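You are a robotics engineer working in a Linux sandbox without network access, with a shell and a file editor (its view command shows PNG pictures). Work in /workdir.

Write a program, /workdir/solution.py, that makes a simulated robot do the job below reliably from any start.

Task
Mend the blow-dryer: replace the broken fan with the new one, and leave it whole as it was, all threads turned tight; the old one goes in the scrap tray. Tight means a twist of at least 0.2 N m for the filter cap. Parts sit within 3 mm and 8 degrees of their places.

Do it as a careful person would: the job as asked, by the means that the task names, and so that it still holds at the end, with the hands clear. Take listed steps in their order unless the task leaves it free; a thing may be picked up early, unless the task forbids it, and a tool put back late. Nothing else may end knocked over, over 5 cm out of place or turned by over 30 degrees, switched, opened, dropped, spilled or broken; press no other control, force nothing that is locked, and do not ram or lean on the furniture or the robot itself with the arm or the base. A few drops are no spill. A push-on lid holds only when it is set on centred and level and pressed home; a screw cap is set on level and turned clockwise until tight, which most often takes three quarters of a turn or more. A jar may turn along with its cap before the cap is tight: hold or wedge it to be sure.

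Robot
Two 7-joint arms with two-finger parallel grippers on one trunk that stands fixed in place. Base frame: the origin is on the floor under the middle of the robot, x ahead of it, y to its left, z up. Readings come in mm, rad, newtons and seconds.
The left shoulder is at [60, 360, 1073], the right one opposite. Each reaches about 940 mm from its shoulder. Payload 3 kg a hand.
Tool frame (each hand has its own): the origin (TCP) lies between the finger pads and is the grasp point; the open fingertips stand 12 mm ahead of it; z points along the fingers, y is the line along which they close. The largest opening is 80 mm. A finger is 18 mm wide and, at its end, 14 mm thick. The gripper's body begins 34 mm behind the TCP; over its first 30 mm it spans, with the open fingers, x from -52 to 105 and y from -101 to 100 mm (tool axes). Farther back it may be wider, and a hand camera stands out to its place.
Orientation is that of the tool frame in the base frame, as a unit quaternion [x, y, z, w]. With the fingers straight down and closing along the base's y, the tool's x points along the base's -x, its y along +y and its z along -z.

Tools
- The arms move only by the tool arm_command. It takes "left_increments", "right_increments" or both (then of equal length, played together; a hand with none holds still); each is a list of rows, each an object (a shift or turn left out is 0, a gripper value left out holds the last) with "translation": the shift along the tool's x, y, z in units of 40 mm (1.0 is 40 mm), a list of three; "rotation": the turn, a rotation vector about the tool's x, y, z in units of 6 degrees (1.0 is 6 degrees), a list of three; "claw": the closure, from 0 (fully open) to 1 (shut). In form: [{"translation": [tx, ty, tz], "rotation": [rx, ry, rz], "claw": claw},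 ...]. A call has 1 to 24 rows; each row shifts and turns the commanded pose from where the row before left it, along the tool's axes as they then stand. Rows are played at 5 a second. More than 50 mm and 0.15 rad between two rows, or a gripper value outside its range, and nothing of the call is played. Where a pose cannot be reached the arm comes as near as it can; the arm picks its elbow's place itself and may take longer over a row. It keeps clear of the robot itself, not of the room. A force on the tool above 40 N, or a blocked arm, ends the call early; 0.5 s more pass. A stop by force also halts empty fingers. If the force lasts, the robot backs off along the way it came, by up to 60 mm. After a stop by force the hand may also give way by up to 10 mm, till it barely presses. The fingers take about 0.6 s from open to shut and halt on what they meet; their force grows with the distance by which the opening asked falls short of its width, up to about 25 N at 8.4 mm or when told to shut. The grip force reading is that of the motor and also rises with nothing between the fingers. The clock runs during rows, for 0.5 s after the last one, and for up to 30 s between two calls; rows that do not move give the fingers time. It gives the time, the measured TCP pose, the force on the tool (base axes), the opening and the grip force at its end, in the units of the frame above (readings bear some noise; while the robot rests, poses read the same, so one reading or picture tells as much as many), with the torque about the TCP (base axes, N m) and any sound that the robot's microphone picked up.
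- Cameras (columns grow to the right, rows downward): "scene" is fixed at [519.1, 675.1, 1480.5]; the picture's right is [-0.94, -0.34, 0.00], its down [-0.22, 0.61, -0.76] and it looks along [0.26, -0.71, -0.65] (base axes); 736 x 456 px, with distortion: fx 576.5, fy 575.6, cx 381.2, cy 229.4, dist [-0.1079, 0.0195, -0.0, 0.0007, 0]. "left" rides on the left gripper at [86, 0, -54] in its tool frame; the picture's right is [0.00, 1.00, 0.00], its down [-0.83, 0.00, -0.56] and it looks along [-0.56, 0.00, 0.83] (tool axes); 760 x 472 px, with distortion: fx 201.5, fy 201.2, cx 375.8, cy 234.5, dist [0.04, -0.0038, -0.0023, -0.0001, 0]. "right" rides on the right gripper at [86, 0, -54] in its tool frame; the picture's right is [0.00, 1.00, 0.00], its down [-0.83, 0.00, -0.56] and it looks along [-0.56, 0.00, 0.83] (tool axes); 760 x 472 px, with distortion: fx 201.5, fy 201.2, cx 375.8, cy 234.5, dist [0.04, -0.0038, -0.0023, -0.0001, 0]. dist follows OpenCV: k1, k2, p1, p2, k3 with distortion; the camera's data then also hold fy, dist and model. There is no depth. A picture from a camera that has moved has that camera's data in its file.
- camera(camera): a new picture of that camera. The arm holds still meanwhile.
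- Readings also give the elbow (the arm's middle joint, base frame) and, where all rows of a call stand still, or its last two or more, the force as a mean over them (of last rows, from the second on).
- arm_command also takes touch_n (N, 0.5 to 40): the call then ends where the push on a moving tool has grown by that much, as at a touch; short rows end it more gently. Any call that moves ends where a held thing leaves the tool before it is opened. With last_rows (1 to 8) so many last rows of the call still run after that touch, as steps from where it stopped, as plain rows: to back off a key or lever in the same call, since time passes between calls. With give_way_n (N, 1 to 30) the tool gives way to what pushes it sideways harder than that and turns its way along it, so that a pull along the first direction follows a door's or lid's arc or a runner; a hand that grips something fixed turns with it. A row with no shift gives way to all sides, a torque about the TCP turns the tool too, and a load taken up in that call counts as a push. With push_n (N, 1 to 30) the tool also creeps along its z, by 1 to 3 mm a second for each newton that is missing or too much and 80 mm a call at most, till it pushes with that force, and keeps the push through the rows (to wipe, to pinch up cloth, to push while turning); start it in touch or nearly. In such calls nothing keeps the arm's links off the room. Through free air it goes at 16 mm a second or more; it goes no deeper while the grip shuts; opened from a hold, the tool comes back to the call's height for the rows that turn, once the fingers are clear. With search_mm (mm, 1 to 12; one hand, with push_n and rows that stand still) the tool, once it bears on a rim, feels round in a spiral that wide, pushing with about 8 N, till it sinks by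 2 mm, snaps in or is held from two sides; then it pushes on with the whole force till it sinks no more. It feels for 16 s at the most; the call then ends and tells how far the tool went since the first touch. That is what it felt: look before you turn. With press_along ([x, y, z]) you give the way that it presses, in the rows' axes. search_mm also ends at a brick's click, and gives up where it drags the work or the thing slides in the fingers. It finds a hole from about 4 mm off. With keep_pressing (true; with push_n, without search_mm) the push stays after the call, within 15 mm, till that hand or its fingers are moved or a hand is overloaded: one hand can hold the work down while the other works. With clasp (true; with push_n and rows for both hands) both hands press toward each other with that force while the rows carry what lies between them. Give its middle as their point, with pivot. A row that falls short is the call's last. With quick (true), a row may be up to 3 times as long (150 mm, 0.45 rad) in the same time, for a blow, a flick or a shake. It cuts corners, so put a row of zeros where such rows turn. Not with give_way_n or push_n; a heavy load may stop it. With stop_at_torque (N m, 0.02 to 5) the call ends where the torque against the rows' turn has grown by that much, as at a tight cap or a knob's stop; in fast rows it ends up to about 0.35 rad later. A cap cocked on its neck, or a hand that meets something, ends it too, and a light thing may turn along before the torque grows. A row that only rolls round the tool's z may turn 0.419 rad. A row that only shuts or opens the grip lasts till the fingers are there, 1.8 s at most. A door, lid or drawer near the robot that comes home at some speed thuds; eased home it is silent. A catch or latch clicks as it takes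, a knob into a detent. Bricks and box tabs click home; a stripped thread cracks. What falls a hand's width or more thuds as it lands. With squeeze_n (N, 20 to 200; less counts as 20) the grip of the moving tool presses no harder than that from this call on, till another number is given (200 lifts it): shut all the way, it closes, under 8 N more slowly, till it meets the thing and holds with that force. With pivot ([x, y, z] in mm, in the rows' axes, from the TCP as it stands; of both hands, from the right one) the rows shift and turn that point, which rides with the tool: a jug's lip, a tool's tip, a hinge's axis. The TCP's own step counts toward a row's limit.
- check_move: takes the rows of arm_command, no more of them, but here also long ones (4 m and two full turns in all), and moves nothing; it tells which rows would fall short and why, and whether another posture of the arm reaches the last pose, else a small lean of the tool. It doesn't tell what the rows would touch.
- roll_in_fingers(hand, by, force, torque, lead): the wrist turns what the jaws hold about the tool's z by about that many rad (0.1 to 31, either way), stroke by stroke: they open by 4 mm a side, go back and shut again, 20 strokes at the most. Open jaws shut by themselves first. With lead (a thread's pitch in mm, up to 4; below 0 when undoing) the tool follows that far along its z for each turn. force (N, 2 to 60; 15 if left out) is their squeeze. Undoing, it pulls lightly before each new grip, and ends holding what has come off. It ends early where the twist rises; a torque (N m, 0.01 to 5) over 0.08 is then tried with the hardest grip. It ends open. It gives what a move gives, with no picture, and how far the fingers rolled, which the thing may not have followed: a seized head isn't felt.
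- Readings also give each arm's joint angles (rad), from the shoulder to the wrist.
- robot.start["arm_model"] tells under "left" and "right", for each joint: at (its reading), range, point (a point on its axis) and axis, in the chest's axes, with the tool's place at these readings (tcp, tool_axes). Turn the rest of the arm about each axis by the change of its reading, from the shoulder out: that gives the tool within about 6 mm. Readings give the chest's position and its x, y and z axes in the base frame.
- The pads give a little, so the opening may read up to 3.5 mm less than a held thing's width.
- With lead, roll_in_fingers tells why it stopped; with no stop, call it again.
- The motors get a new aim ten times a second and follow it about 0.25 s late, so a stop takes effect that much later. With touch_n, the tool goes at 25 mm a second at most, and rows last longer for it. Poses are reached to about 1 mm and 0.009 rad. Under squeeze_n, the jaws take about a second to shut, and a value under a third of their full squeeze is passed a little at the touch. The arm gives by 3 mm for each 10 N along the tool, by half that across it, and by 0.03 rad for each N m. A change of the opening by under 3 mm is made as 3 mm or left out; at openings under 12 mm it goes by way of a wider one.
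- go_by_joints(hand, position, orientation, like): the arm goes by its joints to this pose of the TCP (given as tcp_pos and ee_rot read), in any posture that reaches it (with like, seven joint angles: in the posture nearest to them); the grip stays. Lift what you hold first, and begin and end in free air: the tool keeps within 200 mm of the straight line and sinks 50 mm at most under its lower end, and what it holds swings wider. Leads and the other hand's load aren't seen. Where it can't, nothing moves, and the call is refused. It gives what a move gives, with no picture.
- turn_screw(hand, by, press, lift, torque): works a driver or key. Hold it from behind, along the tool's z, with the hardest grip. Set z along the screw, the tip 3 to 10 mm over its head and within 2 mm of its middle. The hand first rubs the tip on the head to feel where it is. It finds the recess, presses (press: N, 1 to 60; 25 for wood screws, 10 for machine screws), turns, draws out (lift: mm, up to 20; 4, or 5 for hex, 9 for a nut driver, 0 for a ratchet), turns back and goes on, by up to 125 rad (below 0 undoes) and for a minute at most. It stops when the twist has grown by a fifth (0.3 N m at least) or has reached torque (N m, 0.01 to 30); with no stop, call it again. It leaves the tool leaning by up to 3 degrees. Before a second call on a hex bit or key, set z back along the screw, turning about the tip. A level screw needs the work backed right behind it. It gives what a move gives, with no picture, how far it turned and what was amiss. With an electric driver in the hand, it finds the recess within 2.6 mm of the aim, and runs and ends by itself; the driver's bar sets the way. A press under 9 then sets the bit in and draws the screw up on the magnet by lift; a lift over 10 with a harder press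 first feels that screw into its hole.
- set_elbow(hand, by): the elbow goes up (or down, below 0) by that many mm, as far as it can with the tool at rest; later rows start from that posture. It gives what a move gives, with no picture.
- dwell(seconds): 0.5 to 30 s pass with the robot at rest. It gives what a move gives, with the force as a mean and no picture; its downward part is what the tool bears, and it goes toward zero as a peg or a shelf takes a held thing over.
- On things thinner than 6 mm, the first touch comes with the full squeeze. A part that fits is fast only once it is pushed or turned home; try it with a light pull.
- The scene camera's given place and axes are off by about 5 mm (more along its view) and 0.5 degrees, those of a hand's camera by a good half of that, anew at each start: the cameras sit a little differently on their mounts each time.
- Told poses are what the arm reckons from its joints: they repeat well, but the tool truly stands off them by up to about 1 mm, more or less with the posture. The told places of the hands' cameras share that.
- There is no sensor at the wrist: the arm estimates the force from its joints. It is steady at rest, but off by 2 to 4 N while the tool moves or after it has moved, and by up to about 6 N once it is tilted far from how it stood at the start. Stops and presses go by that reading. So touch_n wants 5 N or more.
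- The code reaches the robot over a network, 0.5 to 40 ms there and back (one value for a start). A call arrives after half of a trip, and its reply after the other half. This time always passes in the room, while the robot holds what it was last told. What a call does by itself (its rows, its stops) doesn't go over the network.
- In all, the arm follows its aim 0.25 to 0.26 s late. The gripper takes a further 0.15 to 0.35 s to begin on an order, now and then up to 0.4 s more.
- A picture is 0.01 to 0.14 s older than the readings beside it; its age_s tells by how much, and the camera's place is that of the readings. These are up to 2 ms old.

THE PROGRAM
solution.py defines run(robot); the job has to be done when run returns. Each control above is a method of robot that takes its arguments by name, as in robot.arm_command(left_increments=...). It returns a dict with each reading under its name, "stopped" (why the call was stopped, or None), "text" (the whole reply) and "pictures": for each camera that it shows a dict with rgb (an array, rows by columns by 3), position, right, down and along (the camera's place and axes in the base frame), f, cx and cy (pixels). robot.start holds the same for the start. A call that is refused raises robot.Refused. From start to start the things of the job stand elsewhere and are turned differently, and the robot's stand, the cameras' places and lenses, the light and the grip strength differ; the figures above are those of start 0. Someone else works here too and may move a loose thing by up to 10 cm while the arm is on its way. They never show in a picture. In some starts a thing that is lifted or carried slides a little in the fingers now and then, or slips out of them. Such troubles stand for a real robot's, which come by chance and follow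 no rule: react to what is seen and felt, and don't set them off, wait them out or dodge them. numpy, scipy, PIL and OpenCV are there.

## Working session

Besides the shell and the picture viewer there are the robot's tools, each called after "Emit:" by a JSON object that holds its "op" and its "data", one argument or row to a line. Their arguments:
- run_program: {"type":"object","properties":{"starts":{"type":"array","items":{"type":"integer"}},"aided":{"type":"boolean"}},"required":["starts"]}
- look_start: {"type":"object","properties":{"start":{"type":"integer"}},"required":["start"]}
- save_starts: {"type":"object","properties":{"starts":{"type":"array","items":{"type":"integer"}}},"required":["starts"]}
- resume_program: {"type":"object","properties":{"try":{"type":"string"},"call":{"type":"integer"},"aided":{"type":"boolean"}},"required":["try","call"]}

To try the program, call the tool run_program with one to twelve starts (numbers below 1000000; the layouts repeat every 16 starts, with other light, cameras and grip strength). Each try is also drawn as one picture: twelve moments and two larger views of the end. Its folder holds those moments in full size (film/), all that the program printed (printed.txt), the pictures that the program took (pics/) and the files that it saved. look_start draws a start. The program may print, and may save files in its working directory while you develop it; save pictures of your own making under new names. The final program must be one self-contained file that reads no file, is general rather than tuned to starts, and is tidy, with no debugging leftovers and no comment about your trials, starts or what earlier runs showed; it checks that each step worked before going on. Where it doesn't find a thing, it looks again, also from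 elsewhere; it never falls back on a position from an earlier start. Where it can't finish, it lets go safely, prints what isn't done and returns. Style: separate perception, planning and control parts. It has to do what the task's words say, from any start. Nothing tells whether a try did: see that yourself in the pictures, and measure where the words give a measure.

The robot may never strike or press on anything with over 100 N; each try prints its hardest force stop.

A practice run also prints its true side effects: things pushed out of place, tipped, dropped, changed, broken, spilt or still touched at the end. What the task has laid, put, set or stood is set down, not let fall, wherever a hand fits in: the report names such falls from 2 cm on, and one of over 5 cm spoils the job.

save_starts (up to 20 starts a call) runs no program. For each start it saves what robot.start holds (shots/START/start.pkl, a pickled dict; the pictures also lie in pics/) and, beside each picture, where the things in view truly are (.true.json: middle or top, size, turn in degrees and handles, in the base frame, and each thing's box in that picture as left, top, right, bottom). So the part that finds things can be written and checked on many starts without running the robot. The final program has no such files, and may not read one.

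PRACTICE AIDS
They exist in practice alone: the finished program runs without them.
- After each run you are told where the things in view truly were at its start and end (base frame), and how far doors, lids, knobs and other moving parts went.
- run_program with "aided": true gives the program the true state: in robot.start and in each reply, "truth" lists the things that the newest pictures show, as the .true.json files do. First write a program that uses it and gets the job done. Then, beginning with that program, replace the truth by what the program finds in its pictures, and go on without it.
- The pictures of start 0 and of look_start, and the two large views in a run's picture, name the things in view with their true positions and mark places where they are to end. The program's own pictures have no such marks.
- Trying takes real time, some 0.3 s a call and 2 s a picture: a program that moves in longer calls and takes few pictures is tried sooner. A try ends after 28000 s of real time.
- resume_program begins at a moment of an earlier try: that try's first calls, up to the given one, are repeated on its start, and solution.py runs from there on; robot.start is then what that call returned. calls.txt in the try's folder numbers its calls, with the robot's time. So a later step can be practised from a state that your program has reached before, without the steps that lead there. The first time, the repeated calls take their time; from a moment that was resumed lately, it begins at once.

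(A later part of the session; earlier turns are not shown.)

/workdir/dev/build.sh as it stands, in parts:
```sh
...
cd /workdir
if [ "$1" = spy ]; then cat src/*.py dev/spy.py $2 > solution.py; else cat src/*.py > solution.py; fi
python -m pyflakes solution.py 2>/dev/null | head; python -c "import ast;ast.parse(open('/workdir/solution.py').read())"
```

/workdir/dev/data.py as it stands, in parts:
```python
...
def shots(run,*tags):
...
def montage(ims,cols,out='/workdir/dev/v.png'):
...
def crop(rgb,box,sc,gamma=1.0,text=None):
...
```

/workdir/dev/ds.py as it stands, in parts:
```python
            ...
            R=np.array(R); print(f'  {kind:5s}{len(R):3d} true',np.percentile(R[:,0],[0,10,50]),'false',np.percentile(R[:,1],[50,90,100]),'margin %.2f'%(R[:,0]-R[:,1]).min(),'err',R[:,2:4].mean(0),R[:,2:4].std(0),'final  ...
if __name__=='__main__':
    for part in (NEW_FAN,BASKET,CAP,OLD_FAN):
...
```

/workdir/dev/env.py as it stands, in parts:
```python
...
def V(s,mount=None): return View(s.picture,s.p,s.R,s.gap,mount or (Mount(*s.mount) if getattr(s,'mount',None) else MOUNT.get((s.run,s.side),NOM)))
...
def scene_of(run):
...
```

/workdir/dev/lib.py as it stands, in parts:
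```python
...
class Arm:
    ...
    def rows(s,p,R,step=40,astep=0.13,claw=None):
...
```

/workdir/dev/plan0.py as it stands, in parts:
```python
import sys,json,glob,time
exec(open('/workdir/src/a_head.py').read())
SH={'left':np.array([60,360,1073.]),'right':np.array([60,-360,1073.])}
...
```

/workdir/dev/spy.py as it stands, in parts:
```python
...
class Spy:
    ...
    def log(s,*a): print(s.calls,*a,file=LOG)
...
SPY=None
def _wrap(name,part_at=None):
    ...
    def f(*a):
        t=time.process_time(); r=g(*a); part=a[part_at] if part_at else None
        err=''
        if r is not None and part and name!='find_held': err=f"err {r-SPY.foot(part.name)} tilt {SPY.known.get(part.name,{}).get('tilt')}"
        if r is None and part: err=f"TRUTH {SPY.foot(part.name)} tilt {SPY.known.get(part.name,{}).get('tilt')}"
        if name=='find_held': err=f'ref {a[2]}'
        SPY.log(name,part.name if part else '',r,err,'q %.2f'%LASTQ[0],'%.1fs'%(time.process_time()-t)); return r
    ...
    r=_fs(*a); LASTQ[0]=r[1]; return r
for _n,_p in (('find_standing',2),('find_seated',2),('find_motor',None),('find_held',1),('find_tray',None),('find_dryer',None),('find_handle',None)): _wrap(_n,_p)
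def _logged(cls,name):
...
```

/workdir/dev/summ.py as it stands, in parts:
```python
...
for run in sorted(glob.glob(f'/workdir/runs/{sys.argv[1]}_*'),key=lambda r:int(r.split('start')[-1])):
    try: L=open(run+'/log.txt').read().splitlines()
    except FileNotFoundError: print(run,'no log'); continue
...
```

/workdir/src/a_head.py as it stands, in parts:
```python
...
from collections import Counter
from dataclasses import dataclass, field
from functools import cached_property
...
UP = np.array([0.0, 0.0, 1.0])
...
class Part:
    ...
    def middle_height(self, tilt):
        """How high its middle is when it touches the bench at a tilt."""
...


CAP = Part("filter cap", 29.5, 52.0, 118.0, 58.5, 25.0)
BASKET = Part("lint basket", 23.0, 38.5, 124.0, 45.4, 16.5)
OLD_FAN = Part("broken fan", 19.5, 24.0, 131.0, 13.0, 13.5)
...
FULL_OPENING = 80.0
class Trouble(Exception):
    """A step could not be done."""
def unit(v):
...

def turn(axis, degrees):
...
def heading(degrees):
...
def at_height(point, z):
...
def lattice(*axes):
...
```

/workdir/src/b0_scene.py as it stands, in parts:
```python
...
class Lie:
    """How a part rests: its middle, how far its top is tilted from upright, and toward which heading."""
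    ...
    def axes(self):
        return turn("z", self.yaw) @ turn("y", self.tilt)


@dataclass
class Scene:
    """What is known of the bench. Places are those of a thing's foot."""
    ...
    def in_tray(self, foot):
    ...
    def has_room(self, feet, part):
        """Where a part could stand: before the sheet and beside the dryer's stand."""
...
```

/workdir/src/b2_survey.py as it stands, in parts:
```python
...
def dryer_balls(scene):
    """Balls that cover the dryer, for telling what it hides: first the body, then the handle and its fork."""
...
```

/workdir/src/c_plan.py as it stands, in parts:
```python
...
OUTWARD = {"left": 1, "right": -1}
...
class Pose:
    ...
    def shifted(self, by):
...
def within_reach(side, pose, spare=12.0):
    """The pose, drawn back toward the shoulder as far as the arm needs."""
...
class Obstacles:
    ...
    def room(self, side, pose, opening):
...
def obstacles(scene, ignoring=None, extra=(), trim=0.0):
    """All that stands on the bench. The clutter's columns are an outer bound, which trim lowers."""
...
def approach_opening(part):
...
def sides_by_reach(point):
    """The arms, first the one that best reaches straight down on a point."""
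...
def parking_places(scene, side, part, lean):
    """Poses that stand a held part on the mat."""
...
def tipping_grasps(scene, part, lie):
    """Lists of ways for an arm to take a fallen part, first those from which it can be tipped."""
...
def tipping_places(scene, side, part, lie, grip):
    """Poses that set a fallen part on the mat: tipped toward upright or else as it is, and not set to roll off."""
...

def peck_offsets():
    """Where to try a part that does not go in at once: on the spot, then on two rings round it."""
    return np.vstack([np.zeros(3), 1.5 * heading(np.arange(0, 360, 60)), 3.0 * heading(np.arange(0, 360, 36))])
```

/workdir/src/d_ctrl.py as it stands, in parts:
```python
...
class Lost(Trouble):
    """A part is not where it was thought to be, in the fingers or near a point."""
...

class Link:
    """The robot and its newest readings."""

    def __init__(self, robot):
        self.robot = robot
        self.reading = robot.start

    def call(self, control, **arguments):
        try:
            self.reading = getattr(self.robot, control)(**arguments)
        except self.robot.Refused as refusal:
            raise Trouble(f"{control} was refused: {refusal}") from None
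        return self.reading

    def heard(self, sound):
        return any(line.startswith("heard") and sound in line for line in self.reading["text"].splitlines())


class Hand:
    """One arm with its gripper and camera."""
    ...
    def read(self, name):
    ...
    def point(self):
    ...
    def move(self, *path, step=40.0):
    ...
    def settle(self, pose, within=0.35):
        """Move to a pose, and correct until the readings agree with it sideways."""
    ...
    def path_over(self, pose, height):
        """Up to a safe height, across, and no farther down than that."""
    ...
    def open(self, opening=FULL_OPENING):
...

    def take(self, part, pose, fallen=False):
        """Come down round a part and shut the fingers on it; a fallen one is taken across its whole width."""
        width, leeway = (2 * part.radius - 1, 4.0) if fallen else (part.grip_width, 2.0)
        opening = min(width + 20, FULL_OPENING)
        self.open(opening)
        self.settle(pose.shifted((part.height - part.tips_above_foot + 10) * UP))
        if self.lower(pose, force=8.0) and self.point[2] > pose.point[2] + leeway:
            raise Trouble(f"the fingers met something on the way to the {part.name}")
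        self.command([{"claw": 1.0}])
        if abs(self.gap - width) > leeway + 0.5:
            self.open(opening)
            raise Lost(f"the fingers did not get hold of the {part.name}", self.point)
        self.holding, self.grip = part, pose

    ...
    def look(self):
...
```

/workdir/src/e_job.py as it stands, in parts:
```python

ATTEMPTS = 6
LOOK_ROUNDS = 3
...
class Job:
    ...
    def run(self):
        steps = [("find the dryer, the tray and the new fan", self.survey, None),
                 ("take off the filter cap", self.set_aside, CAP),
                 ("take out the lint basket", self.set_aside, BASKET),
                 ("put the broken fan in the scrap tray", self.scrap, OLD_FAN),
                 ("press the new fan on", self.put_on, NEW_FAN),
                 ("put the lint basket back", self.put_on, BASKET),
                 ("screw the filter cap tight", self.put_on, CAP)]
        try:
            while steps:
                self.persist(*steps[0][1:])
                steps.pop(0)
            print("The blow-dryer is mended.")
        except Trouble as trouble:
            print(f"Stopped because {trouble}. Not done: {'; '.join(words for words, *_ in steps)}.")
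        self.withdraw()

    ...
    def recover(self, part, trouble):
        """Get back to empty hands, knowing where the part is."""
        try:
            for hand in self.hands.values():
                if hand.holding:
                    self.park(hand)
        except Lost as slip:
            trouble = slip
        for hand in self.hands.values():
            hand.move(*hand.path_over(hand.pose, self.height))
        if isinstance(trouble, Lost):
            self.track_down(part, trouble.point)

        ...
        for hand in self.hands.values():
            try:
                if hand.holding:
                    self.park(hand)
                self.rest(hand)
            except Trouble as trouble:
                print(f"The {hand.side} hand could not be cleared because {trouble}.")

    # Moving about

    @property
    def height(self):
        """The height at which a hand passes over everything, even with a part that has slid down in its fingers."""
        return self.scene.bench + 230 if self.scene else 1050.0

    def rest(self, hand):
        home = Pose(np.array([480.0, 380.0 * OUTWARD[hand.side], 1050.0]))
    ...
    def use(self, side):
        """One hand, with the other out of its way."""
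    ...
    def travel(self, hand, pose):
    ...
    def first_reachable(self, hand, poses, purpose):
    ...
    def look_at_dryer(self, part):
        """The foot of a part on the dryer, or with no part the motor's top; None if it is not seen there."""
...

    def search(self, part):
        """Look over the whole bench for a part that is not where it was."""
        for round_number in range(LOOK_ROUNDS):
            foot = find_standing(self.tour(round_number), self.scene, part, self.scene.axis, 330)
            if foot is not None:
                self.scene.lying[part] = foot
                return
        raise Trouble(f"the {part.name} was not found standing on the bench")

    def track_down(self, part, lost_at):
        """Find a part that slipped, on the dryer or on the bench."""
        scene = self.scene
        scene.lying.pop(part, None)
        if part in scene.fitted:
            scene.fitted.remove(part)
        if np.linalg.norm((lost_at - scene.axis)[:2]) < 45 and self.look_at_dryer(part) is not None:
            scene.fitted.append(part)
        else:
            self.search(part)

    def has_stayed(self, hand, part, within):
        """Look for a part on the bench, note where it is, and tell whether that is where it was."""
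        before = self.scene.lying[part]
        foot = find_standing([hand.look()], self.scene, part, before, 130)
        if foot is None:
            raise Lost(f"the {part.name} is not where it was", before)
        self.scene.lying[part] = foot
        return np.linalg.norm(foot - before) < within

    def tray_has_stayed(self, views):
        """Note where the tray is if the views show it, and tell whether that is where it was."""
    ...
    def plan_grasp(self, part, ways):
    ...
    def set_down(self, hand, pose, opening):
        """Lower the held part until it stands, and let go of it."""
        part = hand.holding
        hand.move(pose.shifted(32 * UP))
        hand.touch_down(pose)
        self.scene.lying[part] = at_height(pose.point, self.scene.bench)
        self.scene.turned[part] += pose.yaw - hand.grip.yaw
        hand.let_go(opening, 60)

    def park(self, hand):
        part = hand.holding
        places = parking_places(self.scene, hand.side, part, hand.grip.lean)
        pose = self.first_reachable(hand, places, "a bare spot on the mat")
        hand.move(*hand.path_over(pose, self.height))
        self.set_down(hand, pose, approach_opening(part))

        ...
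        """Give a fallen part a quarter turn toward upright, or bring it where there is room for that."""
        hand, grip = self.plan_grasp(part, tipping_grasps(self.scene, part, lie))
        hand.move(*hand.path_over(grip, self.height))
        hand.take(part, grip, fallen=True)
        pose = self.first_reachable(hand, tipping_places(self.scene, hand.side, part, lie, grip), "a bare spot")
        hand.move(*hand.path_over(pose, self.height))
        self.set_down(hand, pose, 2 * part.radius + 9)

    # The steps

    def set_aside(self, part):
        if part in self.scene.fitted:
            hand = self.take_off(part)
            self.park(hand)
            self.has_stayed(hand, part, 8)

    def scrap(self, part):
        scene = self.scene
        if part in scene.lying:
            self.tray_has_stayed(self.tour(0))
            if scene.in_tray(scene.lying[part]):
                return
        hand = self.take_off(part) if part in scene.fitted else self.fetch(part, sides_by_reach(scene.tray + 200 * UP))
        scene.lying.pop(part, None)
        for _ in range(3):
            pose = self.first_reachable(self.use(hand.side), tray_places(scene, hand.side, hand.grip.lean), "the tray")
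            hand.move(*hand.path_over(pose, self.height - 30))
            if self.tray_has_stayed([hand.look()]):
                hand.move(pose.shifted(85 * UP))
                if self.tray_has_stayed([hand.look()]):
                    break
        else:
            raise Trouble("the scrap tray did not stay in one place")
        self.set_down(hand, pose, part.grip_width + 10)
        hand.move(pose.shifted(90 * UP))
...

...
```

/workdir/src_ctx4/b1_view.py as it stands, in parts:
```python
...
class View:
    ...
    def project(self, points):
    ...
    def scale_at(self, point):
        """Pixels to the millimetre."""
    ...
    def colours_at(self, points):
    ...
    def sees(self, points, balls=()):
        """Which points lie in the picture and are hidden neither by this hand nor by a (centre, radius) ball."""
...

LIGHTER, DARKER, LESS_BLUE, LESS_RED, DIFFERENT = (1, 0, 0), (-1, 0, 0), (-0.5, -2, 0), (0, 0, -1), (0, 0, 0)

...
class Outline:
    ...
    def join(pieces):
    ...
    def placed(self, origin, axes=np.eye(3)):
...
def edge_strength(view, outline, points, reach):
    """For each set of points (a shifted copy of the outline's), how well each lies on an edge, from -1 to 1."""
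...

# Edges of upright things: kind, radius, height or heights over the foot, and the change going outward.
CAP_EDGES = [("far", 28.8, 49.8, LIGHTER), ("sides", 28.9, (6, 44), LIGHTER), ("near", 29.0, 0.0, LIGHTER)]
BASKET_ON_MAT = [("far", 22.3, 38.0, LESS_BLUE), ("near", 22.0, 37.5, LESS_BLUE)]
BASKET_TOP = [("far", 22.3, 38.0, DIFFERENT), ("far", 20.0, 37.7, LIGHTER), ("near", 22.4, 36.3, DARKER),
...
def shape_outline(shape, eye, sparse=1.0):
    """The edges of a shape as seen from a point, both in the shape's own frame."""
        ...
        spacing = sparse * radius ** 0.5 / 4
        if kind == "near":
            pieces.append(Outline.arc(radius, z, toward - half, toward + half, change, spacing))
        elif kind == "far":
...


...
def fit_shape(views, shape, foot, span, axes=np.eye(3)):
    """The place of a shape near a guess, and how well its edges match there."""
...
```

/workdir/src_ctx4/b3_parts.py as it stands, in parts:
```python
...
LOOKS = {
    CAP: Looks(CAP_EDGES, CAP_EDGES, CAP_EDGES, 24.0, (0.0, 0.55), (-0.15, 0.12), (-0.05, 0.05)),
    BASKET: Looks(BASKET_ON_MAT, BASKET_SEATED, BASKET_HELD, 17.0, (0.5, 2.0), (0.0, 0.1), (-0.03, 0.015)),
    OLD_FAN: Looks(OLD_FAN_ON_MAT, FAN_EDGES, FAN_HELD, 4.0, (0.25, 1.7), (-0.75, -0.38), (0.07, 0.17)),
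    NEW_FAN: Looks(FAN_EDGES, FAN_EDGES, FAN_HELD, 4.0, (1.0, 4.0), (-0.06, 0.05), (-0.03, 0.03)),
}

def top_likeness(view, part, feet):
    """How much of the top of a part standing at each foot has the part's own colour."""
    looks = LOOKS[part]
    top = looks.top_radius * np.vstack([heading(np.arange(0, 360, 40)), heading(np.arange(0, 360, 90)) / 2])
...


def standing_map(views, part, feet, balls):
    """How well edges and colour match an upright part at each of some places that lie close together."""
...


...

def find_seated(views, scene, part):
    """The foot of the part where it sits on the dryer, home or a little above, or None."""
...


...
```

Emit:
{"op": "run_program", "data": {
  "starts": [29,30],
  "aided": true
}}

```text
start 29: the program ran to its end; ended at 467 s after 257 calls; force stops 0; side effects: none; picture: runs/028_start29/film.png
truly, at the start (base frame, mm): lint basket middle [778.0, 112.0, 883.0], turned -25.0 degrees; new fan middle [707.0, 249.0, 752.0], turned -74.0 degrees; filter cap middle [778.0, 112.0, 884.0], turned -25.0 degrees; scrap tray top [808.0, -18.0, 744.0], turned -90.0 degrees; little funnel middle [753.0, -116.0, 762.0], turned -90.0 degrees; square lotion bottle middle [758.0, -183.0, 779.0], turned -82.0 degrees; little pot middle [663.0, -156.0, 753.0], turned -90.0 degrees; square shampoo bottle middle [838.0, -116.0, 779.0], turned -82.0 degrees; little pot middle [663.0, -236.0, 753.0], turned -90.0 degrees; cord inlet middle [646.0, 355.0, 750.0], turned -90.0 degrees; square spray bottle middle [838.0, -183.0, 779.0], turned -82.0 degrees; capacitor middle [638.0, 435.0, 750.0], turned -90.0 degrees; blow-dryer body middle [800.0, 158.0, 813.0], turned -25.0 degrees; scrap tray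 middle [808.0, -18.0, 753.0], turned -90.0 degrees; switch block middle [646.0, 507.0, 750.0], turned -90.0 degrees; kit caddy middle [788.0, -321.0, 754.0], turned -90.0 degrees
truly, at the end (base frame, mm): lint basket middle [658.0, 167.0, 759.0], turned -55.0 degrees; new fan middle [707.0, 249.0, 752.0], turned -74.0 degrees; filter cap middle [679.0, 50.0, 766.0], turned -27.0 degrees; broken fan middle [779.0, 113.0, 883.0], turned -25.0 degrees; scrap tray top [808.0, -18.0, 744.0], turned -90.0 degrees; blow-dryer body middle [800.0, 159.0, 813.0], turned -25.0 degrees; top shell middle [780.0, 398.0, 763.0], turned -90.0 degrees; cord inlet middle [646.0, 355.0, 750.0], turned -90.0 degrees; capacitor middle [638.0, 435.0, 750.0], turned -90.0 degrees; cold shot button middle [716.0, 507.0, 750.0], turned -90.0 degrees; dryer repair leaflet middle [986.0, 117.0, 873.0], turned -91.0 degrees; switch block middle [646.0, 507.0, 750.0], turned -90.0 degrees; pot lid middle [663.0, -406.0, 746.0], turned -90.0 degrees; bottom shell middle [740.0, 593.0, 771.0], turned -90.0 degrees; little pot middle [663.0, -236.0, 753.0], turned -90.0 degrees; scrap tray middle [808.0, -18.0, 753.0], turned -90.0 degrees
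lint basket 0 left -195 -45 top [0.9 0.3 0. ] [639.0, 169.0, 763.0] -69.0 90
lint basket 1 left 19.672561493161282 25 top [-0. -0. -1.] [659.0, 169.0, 759.0] 27.0 180
lint basket 2 left -195 -45 top [-0.9 -0.3 -0. ] [652.0, 182.0, 762.0] 113.0 90
lint basket 3 left 20.19063134352774 25 top [0. 0. 1.] [658.0, 167.0, 759.0] -55.0 0

start 30: the program ran to its end; ended at 434 s after 243 calls; force stops 0; side effects: none; picture: runs/028_start30/film.png
truly, at the start (base frame, mm): new fan middle [689.0, 123.0, 752.0], turned -81.0 degrees; filter cap middle [778.0, 12.0, 884.0], turned -25.0 degrees; scrap tray top [808.0, -118.0, 744.0], turned -90.0 degrees; square lotion bottle middle [758.0, -283.0, 779.0], turned -82.0 degrees; little pot middle [663.0, -256.0, 753.0], turned -90.0 degrees; little pot middle [663.0, -336.0, 753.0], turned -90.0 degrees; little funnel middle [753.0, -216.0, 762.0], turned -90.0 degrees; cord inlet middle [646.0, 255.0, 750.0], turned -90.0 degrees; capacitor middle [638.0, 335.0, 750.0], turned -90.0 degrees; square spray bottle middle [838.0, -283.0, 779.0], turned -82.0 degrees; square shampoo bottle middle [838.0, -216.0, 779.0], turned -82.0 degrees
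truly, at the end (base frame, mm): lint basket middle [644.0, 61.0, 759.0], turned 11.0 degrees; new fan middle [689.0, 123.0, 752.0], turned -81.0 degrees; filter cap middle [678.0, -49.0, 766.0], turned -28.0 degrees; broken fan middle [779.0, 13.0, 883.0], turned -25.0 degrees; scrap tray top [808.0, -118.0, 744.0], turned -90.0 degrees; blow-dryer body middle [800.0, 59.0, 813.0], turned -25.0 degrees; top shell middle [780.0, 298.0, 763.0], turned -90.0 degrees; cord inlet middle [646.0, 255.0, 750.0], turned -90.0 degrees; capacitor middle [638.0, 335.0, 750.0], turned -90.0 degrees; dryer repair leaflet middle [986.0, 27.0, 873.0], turned -92.0 degrees; cold shot button middle [716.0, 407.0, 750.0], turned -90.0 degrees; switch block middle [646.0, 407.0, 750.0], turned -90.0 degrees; little pot middle [663.0, -336.0, 753.0], turned -90.0 degrees; little pot middle [663.0, -256.0, 753.0], turned -90.0 degrees; bottom shell middle [740.0, 493.0, 771.0], turned -90.0 degrees; pot lid middle [663.0, -506.0, 746.0], turned -90.0 degrees
lint basket 0 left -75 25 top [-0.9 -0.3  0. ] [638.0, 61.0, 763.0] -70.0 90
lint basket 1 left -160.0585185478743 25 top [-0. -0. -1.] [643.0, 61.0, 759.0] -12.0 180
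lint basket 2 left -180 -45 top [-0.9 -0.3 -0. ] [654.0, 67.0, 763.0] -70.0 90
lint basket 3 left 20.22686544364933 25 top [0. 0. 1.] [644.0, 61.0, 759.0] 11.0 0
```

```bash
cd /workdir; cat > dev/fal1.py <<'EOF'
from env import *
def states(run,name):
    """[(true Lie, close shots, tour shots)]"""
    L=[l for l in open(run+'/log.txt') if 'STATE' in l and name in l]; S=shots(run); out=[]
    for l in L:
        c=int(l.split()[0]); t=eval(l[l.index('{'):]); mine=[s for s in S if s.call>c][:10]
        if '[' in l[:l.index('{')]:
            top=np.array(l[l.index('[')+1:l.index(']')].split(),float); yaw=np.degrees(np.arctan2(top[1],top[0]))
        else: yaw=190
        if t['tilt']==90: yaw=yaw+((t['yaw']+90-yaw+90)%180-90)
        out.append((Lie(np.array(t['centre']),t['tilt'],yaw),mine[:4],mine[4:]))
    return out
if __name__=='__main__':
    ims=[]; name='lint basket'
    for lie,close,tour in states('/workdir/runs/028_start29',name):
        for s in close+tour[1::3]:
            v=V(s); u=np.clip(v.project(lie.middle).astype(int),(35,35),(724,436))
            ims.append(crop(s.rgb,(u[0]-35,u[1]-35,u[0]+35,u[1]+35),3,0.7,f'{s.call} {lie.tilt}'))
    montage(ims,6)
EOF
cd dev; python fal1.py
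```

```text
(no output)
```

View /workdir/dev/v.png

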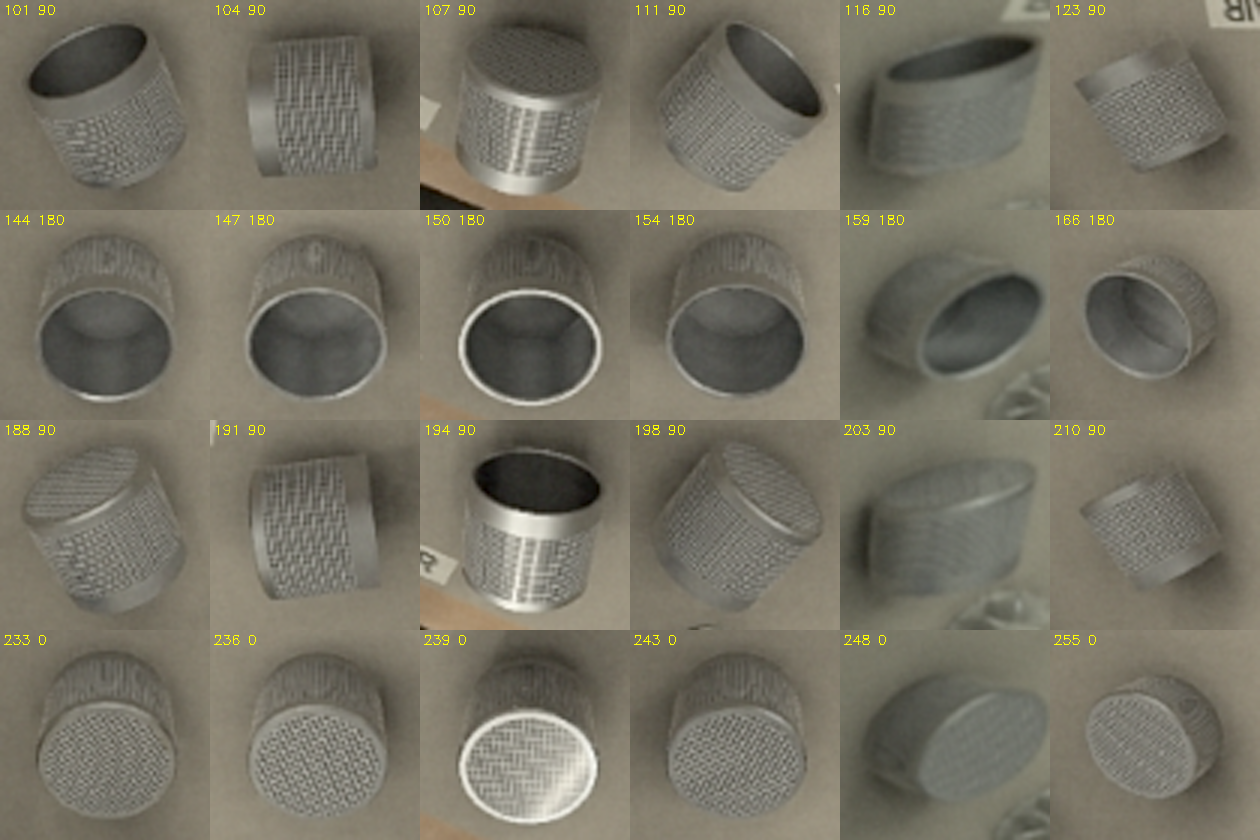

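```bash
cd /workdir; python - <<'EOF'
def sub(path,old,new,count=1):
    s=open(path).read(); assert s.count(old)>=1,(path,old); open(path,'w').write(s.replace(old,new) if count==0 else s.replace(old,new,count))
B1='src/b1_view.py'; B3='src/b3_parts.py'; S='src/b0_scene.py'
sub(B1,'''CAP_EDGES = [("far", 28.8, 49.8, LIGHTER), ("sides", 28.9, (6, 44), LIGHTER), ("near", 29.0, 0.0, LIGHTER)]
''','''CAP_EDGES = [("top", 28.8, 49.8, LIGHTER), ("sides", 28.9, (6, 44), LIGHTER), ("bottom", 29.0, 0.0, LIGHTER)]
BASKET_CONTOUR = [("top", 22.3, 38.0, LESS_BLUE), ("sides", 22.6, (4, 34), LESS_BLUE), ("bottom", 23.0, 0.0, LESS_BLUE)]
''')
sub(B1,"# Edges of upright things: kind,","# Edges of things round their z axis: kind,")
sub(B1,'''        if kind == "near":
''','''        if kind in ("top", "bottom"):
            kind = "far" if (eye[2] > z) == (kind == "top") else "near"
        if kind == "near":
''')
sub(S,'''        return turn("z", self.yaw) @ turn("y", self.tilt)
''','''        return turn("z", self.yaw) @ turn("y", self.tilt)

    def foot(self, part):
        return self.middle - part.height / 2 * self.axes[:, 2]
''')
s=open(B3).read()
i=s.index('def standing_map'); j=s.index('def find_seated')
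s=s[:i]+'''def match_map(views, part, spots, balls, shape, lies):
    """How well edges and colour match a part over each of some spots close together, for each way it may lie."""
    centre, scores = spots.mean(0), np.zeros((len(views), len(lies), len(spots)))
    for view, view_scores in zip(views, scores):
        colour = top_likeness(view, part, spots) * view.sees(spots + part.height * UP, balls)
        likely = colour > 0.3
        for lie, score in zip(lies if likely.any() else (), view_scores):
            foot = centre + lie.foot(part)
            outline = shape_outline(shape, (view.origin - foot) @ lie.axes, 2.0).placed(foot, lie.axes)
            points, reach = outline.points + (spots[likely] - centre)[:, None], max(1.0, 1.2 * view.scale_at(foot))
            score[likely] = colour[likely] * edge_strength(view, outline, points, reach).mean(1)
    return np.sort(scores, axis=0)[-3:].mean(0)


def best_lie(views, scene, part, around, radius, shape, stances, least):
    """Where on the bench, and at which (tilt, yaw), a part matches best; None if nowhere well enough."""
    balls, best = dryer_balls(scene), None
    lies = [Lie(part.middle_height(tilt) * UP, tilt, yaw) for tilt, yaw in stances]
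    tile = lattice(np.arange(-24, 25, 2.0), np.arange(-24, 25, 2.0), [0.0])
    steps = np.arange(-((radius + 25) // 50), (radius + 25) // 50 + 1) * 50
    for offset in lattice(steps, steps, [0.0]):
        spots = at_height(around, scene.bench) + offset + tile
        spots = spots[(np.linalg.norm((spots - around)[:, :2], axis=1) < radius) & scene.has_room(spots, part)]
        scores = match_map(views, part, spots, balls, shape, lies) if len(spots) else np.zeros((1, 1))
        if scores.max() > least:
            way, spot = np.unravel_index(scores.argmax(), scores.shape)
            least, best = scores.max(), replace(lies[way], middle=spots[spot] + lies[way].middle)
    if best is None:
        return None
    views = [view for view in views if view.sees(best.middle + part.height / 2 * UP, balls)]
    foot, _ = fit_shape(views, shape, best.foot(part), (2.5, 2.5, 0), best.axes)
    return replace(best, middle=best.middle + foot - best.foot(part))


def find_standing(views, scene, part, around, radius):
    """The foot of the part where it stands upright on the bench within a radius, or None."""
    lie = best_lie(views, scene, part, around, radius, LOOKS[part].standing, [(0, 0)], 0.25)
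    return lie and lie.foot(part)


def end_lightness(views, part, lie, end):
    """How light the top (1) or the bottom (-1) end of a lying part looks; None if no view faces it."""
    outward = end * lie.axes[:, 2]
    middle = lie.middle + part.height / 2 * outward
    face = middle + 0.6 * part.radius * heading(np.arange(0, 360, 20)) @ lie.axes.T
    seen = [view.colours_at(face)[0] for view in views if unit(view.origin - middle) @ outward > 0.25]
    return np.median(seen) if seen else None


def find_cup(views, scene, part, around, radius):
    """How a cap or basket rests on the bench within a radius, or None. Its open end is the darker one."""
    contour, in_shade = CUPS[part]
    lie = best_lie(views, scene, part, around, radius, contour, [(0, 0)] + [(90, yaw) for yaw in range(0, 180, 10)], 0.1)
    if lie is None:
        return None
    top, bottom = (end_lightness(views, part, lie, end) or in_shade for end in (1, -1))
    return lie if top > bottom else Lie(lie.middle, 180 - lie.tilt, lie.yaw + 180)


'''+s[j:]
s=s.replace('''

def top_likeness''','''# The parts that can be stood up after a fall: their contours, and the lightness that tells top from open end.
CUPS = {CAP: (CAP_EDGES, 0.17), BASKET: (BASKET_CONTOUR, 0.65)}


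def top_likeness''',1)
open(B3,'w').write(s)
sub('src/a_head.py',"from dataclasses import dataclass, field","from dataclasses import dataclass, field, replace")
EOF
cat > dev/fal5.py <<'EOF'
from fal1 import *
import env
Q=[0]; _mm=env.match_map
def mm(*a):
    r=_mm(*a); Q.append(r.max()); return r
env.match_map=mm
for run,part in eval(sys.argv[1]):
    run='/workdir/runs/'+run; sc=scene_of(run); sc.fitted=[OLD_FAN]
    for true,close,tour in states(run,part.name):
        out=f'{run[-11:]} {part.name[:4]} {true.tilt} {true.yaw%360:.0f}:'
        for S,around,r in ((tour,sc.axis,330),(close,true.middle+(9,-7,0),90)):
            views=[V(s) for s in S]; t=time.time(); Q[:]=[0]; lie=find_cup(views,sc,part,around,r); q=sorted(Q)[::-1]
            ends=[end_lightness(views,part,true,e) for e in (1,-1)]
            out+=' | '+(f'{lie.tilt} {lie.yaw%360:.0f} {(lie.middle-true.middle).round(1)}' if lie else 'None')+f' q {q[0]:.2f} {q[1]:.2f} {q[3]:.2f} ends {[e and round(float(e),2) for e in ends]} {time.time()-t:.0f}s'
        print(out,flush=True)
EOF
cd dev; python fal5.py "[('026_start24',CAP),('026_start26',CAP)]" > /tmp/o1 & python fal5.py "[('028_start29',BASKET),('028_start30',BASKET)]"; wait; cat /tmp/o1
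```

```text
028_start29 lint 90 21: | 90 20 [-1.5  0.9  0. ] q 0.14 0.10 0.08 ends [None, 0.36] 3s | 90 10 [-1.8  0.6  0. ] q 0.16 0.05 0.03 ends [0.52, 0.35] 1s
028_start29 lint 180 180: | 180 180 [-0.9 -1.5  0.2] q 0.16 0.10 0.08 ends [None, 0.52] 3s | 180 180 [-0.7 -1.   0.2] q 0.12 0.02 0.00 ends [None, 0.49] 1s
028_start29 lint 90 203: | 90 200 [ 1.  -2.8  1. ] q 0.14 0.12 0.10 ends [0.72, None] 3s | 90 200 [ 1.7 -2.9  1. ] q 0.16 0.06 0.02 ends [0.83, 0.19] 1s
028_start29 lint 0 0: | 0 0 [ 0.1 -1.2  0.2] q 0.30 0.12 0.09 ends [0.82, None] 3s | 0 0 [-0.1 -0.1  0.2] q 0.25 0.07 0.03 ends [1.02, None] 1s
028_start30 lint 90 200: | 90 200 [ 0.1 -1.7  0. ] q 0.16 0.13 0.10 ends [0.76, None] 4s | 90 200 [0.5 0.4 0. ] q 0.18 0.06 0.02 ends [0.89, 0.24] 1s
028_start30 lint 180 180: | 180 180 [ 2.1 -5.5  0.2] q 0.15 0.12 0.11 ends [None, 0.53] 4s | 90 210 [-1.6 -0.3  4. ] q 0.12 0.03 0.01 ends [None, 0.53] 1s
028_start30 lint 90 200: | 90 200 [ 1.8 -0.4  0. ] q 0.17 0.13 0.11 ends [0.79, None] 4s | 90 200 [0.5 0.9 0. ] q 0.22 0.05 0.02 ends [0.89, 0.22] 1s
028_start30 lint 0 0: | 0 0 [ 2.9 -3.   0.2] q 0.26 0.12 0.10 ends [0.95, None] 4s | 0 0 [ 0.4 -1.8  0.2] q 0.21 0.04 0.01 ends [1.14, None] 1s
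026_start24 filt 90 190: | 90 190 [ 1.6 -0.  -0.5] q 0.48 0.21 0.10 ends [0.35, None] 5s | 90 190 [ 1.7  1.2 -0.5] q 0.48 0.13 0.07 ends [0.28, 0.05] 1s
026_start24 filt 180 190: | 180 180 [0.1 0.3 0. ] q 0.44 0.44 0.35 ends [None, 0.06] 5s | 180 180 [0.4 0.8 0. ] q 0.48 0.11 0.07 ends [None, 0.04] 1s
026_start24 filt 90 192: | 90 190 [ 1.3  0.2 -0.5] q 0.41 0.22 0.10 ends [0.32, None] 5s | 90 190 [ 1.4  1.6 -0.5] q 0.43 0.12 0.06 ends [0.26, 0.04] 1s
026_start24 filt 0 190: | 0 0 [-0.6 -0.4  0. ] q 0.48 0.38 0.08 ends [0.28, None] 5s | 0 0 [-0.4  1.3  0. ] q 0.44 0.10 0.06 ends [0.33, None] 1s
026_start26 filt 90 190: | 90 190 [-1.8 -0.5 -0.5] q 0.44 0.15 0.11 ends [0.34, None] 4s | 90 190 [ 0.9  0.9 -0.5] q 0.48 0.13 0.08 ends [0.29, 0.06] 2s
```

```bash
cd /workdir/dev; cat > fal6.py <<'EOF'
from fal1 import *
import env
part=BASKET; D=[]
for run in ('028_start29','028_start30'):
    run='/workdir/runs/'+run; sc=scene_of(run); sc.fitted=[OLD_FAN]
    D+=[(sc,true,[V(s) for s in close]) for true,close,tour in states(run,part.name)]
ST=[(0,0)]+[(90,y) for y in range(0,180,20)]
for light,ch in (((.5,2),(-.5,-2,0)),((.25,2),(-.5,-2,0)),((.25,2),(0,-3,0)),((.25,2),(0,-6,0)),((.25,2),(-.3,-6,0)),((.25,2),(0,-6,3))):
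    LOOKS[part]=replace(LOOKS[part],light=light); shape=[(k,r,z,ch) for k,r,z,_ in BASKET_CONTOUR]; out=[]
    for sc,true,views in D:
        spots=at_height(true.middle,sc.bench)+lattice(np.arange(-10,11,2.),np.arange(-10,11,2.),[0.])
        m=match_map(views,part,spots,[],shape,[Lie(part.middle_height(t)*UP,t,y) for t,y in ST]).max(1)
        ok=np.array([(t==0)==(true.tilt!=90) and (t==0 or abs((y-true.yaw+90)%180-90)<35) for t,y in ST])
        out.append(f'{m[ok].max():.2f}/{m[~ok].max():.2f}')
    print(light,ch,*out)
EOF
python fal6.py
```

```text
(0.5, 2) (-0.5, -2, 0) 0.15/0.12 0.11/0.10 0.17/0.12 0.26/0.17 0.19/0.13 0.11/0.12 0.22/0.13 0.22/0.18
(0.25, 2) (-0.5, -2, 0) 0.15/0.12 0.17/0.15 0.17/0.12 0.26/0.17 0.19/0.13 0.15/0.15 0.22/0.13 0.22/0.18
(0.25, 2) (0, -3, 0) 0.26/0.19 0.30/0.21 0.26/0.19 0.30/0.20 0.26/0.19 0.28/0.22 0.27/0.18 0.27/0.21
(0.25, 2) (0, -6, 0) 0.38/0.29 0.44/0.33 0.39/0.31 0.42/0.30 0.39/0.30 0.41/0.34 0.41/0.28 0.38/0.33
(0.25, 2) (-0.3, -6, 0) 0.35/0.28 0.40/0.30 0.38/0.29 0.42/0.30 0.39/0.29 0.39/0.31 0.41/0.28 0.37/0.32
(0.25, 2) (0, -6, 3) 0.42/0.33 0.49/0.37 0.44/0.34 0.46/0.34 0.43/0.33 0.45/0.38 0.44/0.32 0.42/0.37
```

```bash
cd /workdir; python - <<'EOF'
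def sub(path,old,new,count=1):
    s=open(path).read(); assert s.count(old)>=1,(path,old); open(path,'w').write(s.replace(old,new) if count==0 else s.replace(old,new,count))
B1='src/b1_view.py'
sub(B1,"LIGHTER, DARKER, LESS_BLUE, LESS_RED, DIFFERENT = (1, 0, 0), (-1, 0, 0), (-0.5, -2, 0), (0, 0, -1), (0, 0, 0)",
"LIGHTER, DARKER, DIFFERENT = (1, 0, 0), (-1, 0, 0), (0, 0, 0)\nDULLER, LESS_BLUE, LESS_RED = (-0.5, -2, 0), (0, -5, 0), (0, 0, -1)")
sub(B1,'[("far", 22.3, 38.0, LESS_BLUE), ("near", 22.0, 37.5, LESS_BLUE)]','[("far", 22.3, 38.0, DULLER), ("near", 22.0, 37.5, DULLER)]')
sub('src/b3_parts.py',"range(0, 180, 10)], 0.1)","range(0, 180, 10)], 0.18)")
EOF
cd dev; python fal5.py "[('028_start29',BASKET)]" > /tmp/o1 & python fal5.py "[('028_start30',BASKET)]"; wait; cat /tmp/o1
```

```text
028_start30 lint 90 200: | 90 200 [ 2.2 -1.1  0. ] q 0.26 0.17 0.14 ends [0.76, None] 3s | 90 200 [ 0.2 -0.5  0. ] q 0.34 0.10 0.03 ends [0.89, 0.24] 1s
028_start30 lint 180 180: | 180 180 [ 0.5 -0.9  0.2] q 0.28 0.16 0.15 ends [None, 0.53] 3s | 180 180 [ 0.2 -1.9  0.2] q 0.30 0.06 0.02 ends [None, 0.53] 1s
028_start30 lint 90 200: | 90 200 [0.8 0.2 0. ] q 0.28 0.20 0.14 ends [0.79, None] 4s | 90 200 [0.4 0.3 0. ] q 0.35 0.10 0.03 ends [0.89, 0.22] 1s
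028_start30 lint 0 0: | 0 0 [ 2.4 -2.6  0.2] q 0.35 0.15 0.14 ends [0.95, None] 4s | 0 0 [ 0.5 -1.8  0.2] q 0.34 0.07 0.02 ends [1.14, None] 1s
028_start29 lint 90 21: | 90 20 [-1.   0.4  0. ] q 0.30 0.15 0.11 ends [None, 0.36] 3s | 90 10 [-1.1  0.8  0. ] q 0.36 0.09 0.03 ends [0.52, 0.35] 1s
028_start29 lint 180 180: | 180 180 [-0.9 -1.4  0.2] q 0.31 0.16 0.13 ends [None, 0.52] 3s | 180 180 [-0.5 -0.9  0.2] q 0.27 0.08 0.02 ends [None, 0.49] 0s
028_start29 lint 90 203: | 90 200 [ 0.1 -0.6  1. ] q 0.29 0.27 0.15 ends [0.72, None] 3s | 90 210 [ 0.7 -0.3  1. ] q 0.38 0.10 0.03 ends [0.83, 0.19] 1s
028_start29 lint 0 0: | 0 0 [-0.  -0.7  0.2] q 0.39 0.21 0.11 ends [0.82, None] 3s | 0 0 [-0.4 -0.3  0.2] q 0.39 0.11 0.04 ends [1.02, None] 1s
```

```bash
cd /workdir; python - <<'EOF'
def sub(path,old,new,count=1):
    s=open(path).read(); assert s.count(old)>=1,(path,old); open(path,'w').write(s.replace(old,new) if count==0 else s.replace(old,new,count))
def between(path,a,b,new):
    s=open(path).read(); i=s.index(a); j=s.index(b,i); open(path,'w').write(s[:i]+new+s[j:])
J='src/e_job.py'; P='src/c_plan.py'; C='src/d_ctrl.py'
between(J,'        try:\n            while steps:','    # Moving about','''        undone = [words for words, *_ in steps]
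        for words, step, part in steps:
            try:
                self.persist(step, part) if part else step()
                undone.remove(words)
            except Trouble as trouble:
                print(f"Could not {words}, because {trouble}.")
                if not (isinstance(trouble, Missing) and part == OLD_FAN):
                    break
        self.withdraw()
        print(f"Not done: {'; '.join(undone)}." if undone else "The blow-dryer is mended.")

    def persist(self, step, part):
        trouble = None
        for _ in range(ATTEMPTS):
            try:
                if trouble:
                    print(f"Trying again, because {trouble}.")
                    self.recover(part, trouble)
                return step(part)
            except Missing:
                raise
            except Trouble as newest:
                trouble = newest
        raise trouble

    def recover(self, part, trouble):
        """Get back to empty hands, with the part on the dryer or upright in a known place."""
        scene = self.scene
        for hand in self.hands.values():
            self.unload(hand)
            hand.move(*hand.path_over(hand.pose, self.height))
        if isinstance(trouble, Lost):
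            scene.fitted = [other for other in scene.fitted if other != part]
            if np.linalg.norm((trouble.point - scene.axis)[:2]) < 45 and self.look_at_dryer(part) is not None:
                scene.fitted.append(part)
        scene.lying.pop(part, None)
        if part not in scene.fitted:
            self.search(part)

    def withdraw(self):
        for action, hand in itertools.product((self.unload, self.rest), self.hands.values()):
            try:
                action(hand)
            except Trouble as trouble:
                print(f"The {hand.side} hand could not be cleared, because {trouble}.")

''')
between(J,'    def search(self','    def has_stayed','''    def search(self, part):
        """Look over the whole bench for a part, and stand it up if it has fallen over."""
        scene = self.scene
        for round_number in range(LOOK_ROUNDS):
            views = self.tour(round_number)
            self.tray_has_stayed(views)
            found = (find_cup if part in CUPS else find_standing)(views, scene, part, scene.axis, 330)
            if found is not None:
                scene.lying[part] = self.stand_up(part, found.middle) if part in CUPS else found
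                return
        raise Missing(f"the {part.name} was not found on the bench")

    def look_round(self, part, spot):
        """How a cap or basket lies near a spot, from pictures taken all round it."""
        hand, views = self.use(sides_by_reach(spot)[0]), []
        for pose in circling_poses(self.scene, hand.side, spot):
            self.travel(hand, pose)
            hand.open()
            views.append(hand.look())
        lie = find_cup(views, self.scene, part, spot, 100)
        if lie is None:
            raise Lost(f"the {part.name} is not where it was", spot)
        return lie

''')
between(J,'    def park(self','    # The steps','''    def unload(self, hand):
        """Stand what a hand holds on the mat."""
        part = hand.holding
        if part:
            places = parking_places(self.scene, hand.side, part, hand.grip.lean)
            self.set_down(hand, self.first_reachable(hand, places, "a bare spot"), approach_opening(part))

    def stand_up(self, part, spot):
        """Tip a cap or basket on its foot, by a quarter turn at a time. Returns where it stands."""
        scene = self.scene
        for _ in range(ATTEMPTS):
            lie = self.look_round(part, spot)
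            if not lie.tilt:
                return lie.foot(part)
            scene.lying[part] = at_height(lie.middle, scene.bench)
            hand, grip = self.plan_grasp(part, tipping_grasps(scene, part, lie))
            hand.move(*hand.path_over(grip, self.height))
            hand.take(part, grip, leeway=4.0)
            places = tipping_places(scene, hand.side, part, lie, grip)
            self.set_down(hand, self.first_reachable(hand, places, "a bare spot"), part.grip_width + 10)
            spot = scene.lying.pop(part)
        raise Trouble(f"the {part.name} could not be stood up")

''')
sub(J,'''        part = hand.holding
        hand.move(pose.shifted(32 * UP))
''','''        part = hand.holding
        if np.linalg.norm((hand.point - pose.point)[:2]) > 10 or hand.point[2] < pose.point[2] + 32:
            hand.move(*hand.path_over(pose, self.height))
        hand.move(pose.shifted(32 * UP))
''')
sub(J,'"""Lower the held part until it stands, and let go of it."""','"""Carry the held part to a pose, lower it until it bears, and let go of it."""')
sub(J,"self.park(hand)","self.unload(hand)",0)
sub(J,"ATTEMPTS = 6","ATTEMPTS = 8")
sub(J,'''        if part in scene.lying:
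            self.tray_has_stayed(self.tour(0))
            if scene.in_tray(scene.lying[part]):
                return
''','''        if part in scene.lying and scene.in_tray(scene.lying[part]):
            return
''')
between(C,'    def take(self','        self.settle(pose.shifted((part','''    def take(self, part, pose, leeway=2.0):
        """Come down round a part and shut the fingers on it."""
        self.open(approach_opening(part))
''')
sub(C,'''        if abs(self.gap - width) > leeway + 0.5:
            self.open(opening)''','''        if abs(self.gap - part.grip_width) > leeway + 0.5:
            self.open(approach_opening(part))''')
sub(C,'''class Link:''','''class Missing(Trouble):
    """A part is nowhere to be found."""


class Link:''')
sub(P,'''def peck_offsets''','''def circling_poses(scene, side, spot):
    """Poses from which the hand's camera sees a spot of the bench from all round, each as low as there is room."""
    around, poses = obstacles(scene), []
    for yaw in OUTWARD[side] * np.array([60, 0, -75, -150]):
        column = [within_reach(side, Pose(at_height(spot, scene.bench + z) - 25 * heading(yaw), yaw))
                  for z in (140, 185, 230)]
        poses.append(next((pose for pose in column if around.room(side, pose, FULL_OPENING) > 12), column[-1]))
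    return poses


def peck_offsets''')
s=open('dev/spy.py').read()
s=s.replace("for _n,_p in (('find_standing',2),","for _n,_p in (('find_cup',2),('find_standing',2),")
s=s.replace("""if r is not None and part and name!='find_held': err=""","""if r is not None and name=='find_cup': err=f"TRUE {SPY.known.get(part.name)}"[:150]
        elif r is not None and part and name!='find_held': err=""")
open('dev/spy.py','w').write(s)
EOF
cat > dev/t_drop.py <<'EOF'

_cmd=Hand.command; DROP={}
def _command(h,rows,**o):
    if not DROP:
        rng=np.random.default_rng(int(np.sum(SPY.start['pictures']['scene']['rgb'][::9,::9]))+SEED)
        DROP.update(part=CAP if rng.random()<.8 else BASKET,lift=int(rng.random()<.5),at=rng.uniform(0.15,1)*430,gone=0,lifts=0,was=False,done=False)
    D=DROP; held=h.holding==D['part']
    if D['was'] and not any(x.holding==D['part'] for x in SPY.job.hands.values()) and D['gone']>30: D['lifts']+=1; D['gone']=0
    D['was']=any(x.holding==D['part'] for x in SPY.job.hands.values())
    if held and not D['done'] and not o:
        for i,r in enumerate(rows):
            D['gone']+=40*np.linalg.norm(r.get('translation',0))
            if D['lifts']==D['lift'] and D['gone']>D['at']*(1 if D['lift']==0 else .75):
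                D['done']=True
                if i: _cmd(h,rows[:i])
                SPY.log('THROW',D['part'].name,h.point-SPY.job.scene.axis)
                h.link.call('arm_command',**{h.side+'_increments':[dict(r,claw=1-(D['part'].grip_width+4)/80) for r in rows[i:i+2]]+[{}]*3})
                return _cmd(h,[{'claw':1.0}])
    return _cmd(h,rows,**o)
Hand.command=_command
SEED=1
EOF
dev/build.sh spy dev/t_drop.py
```

```text
(no output)
```

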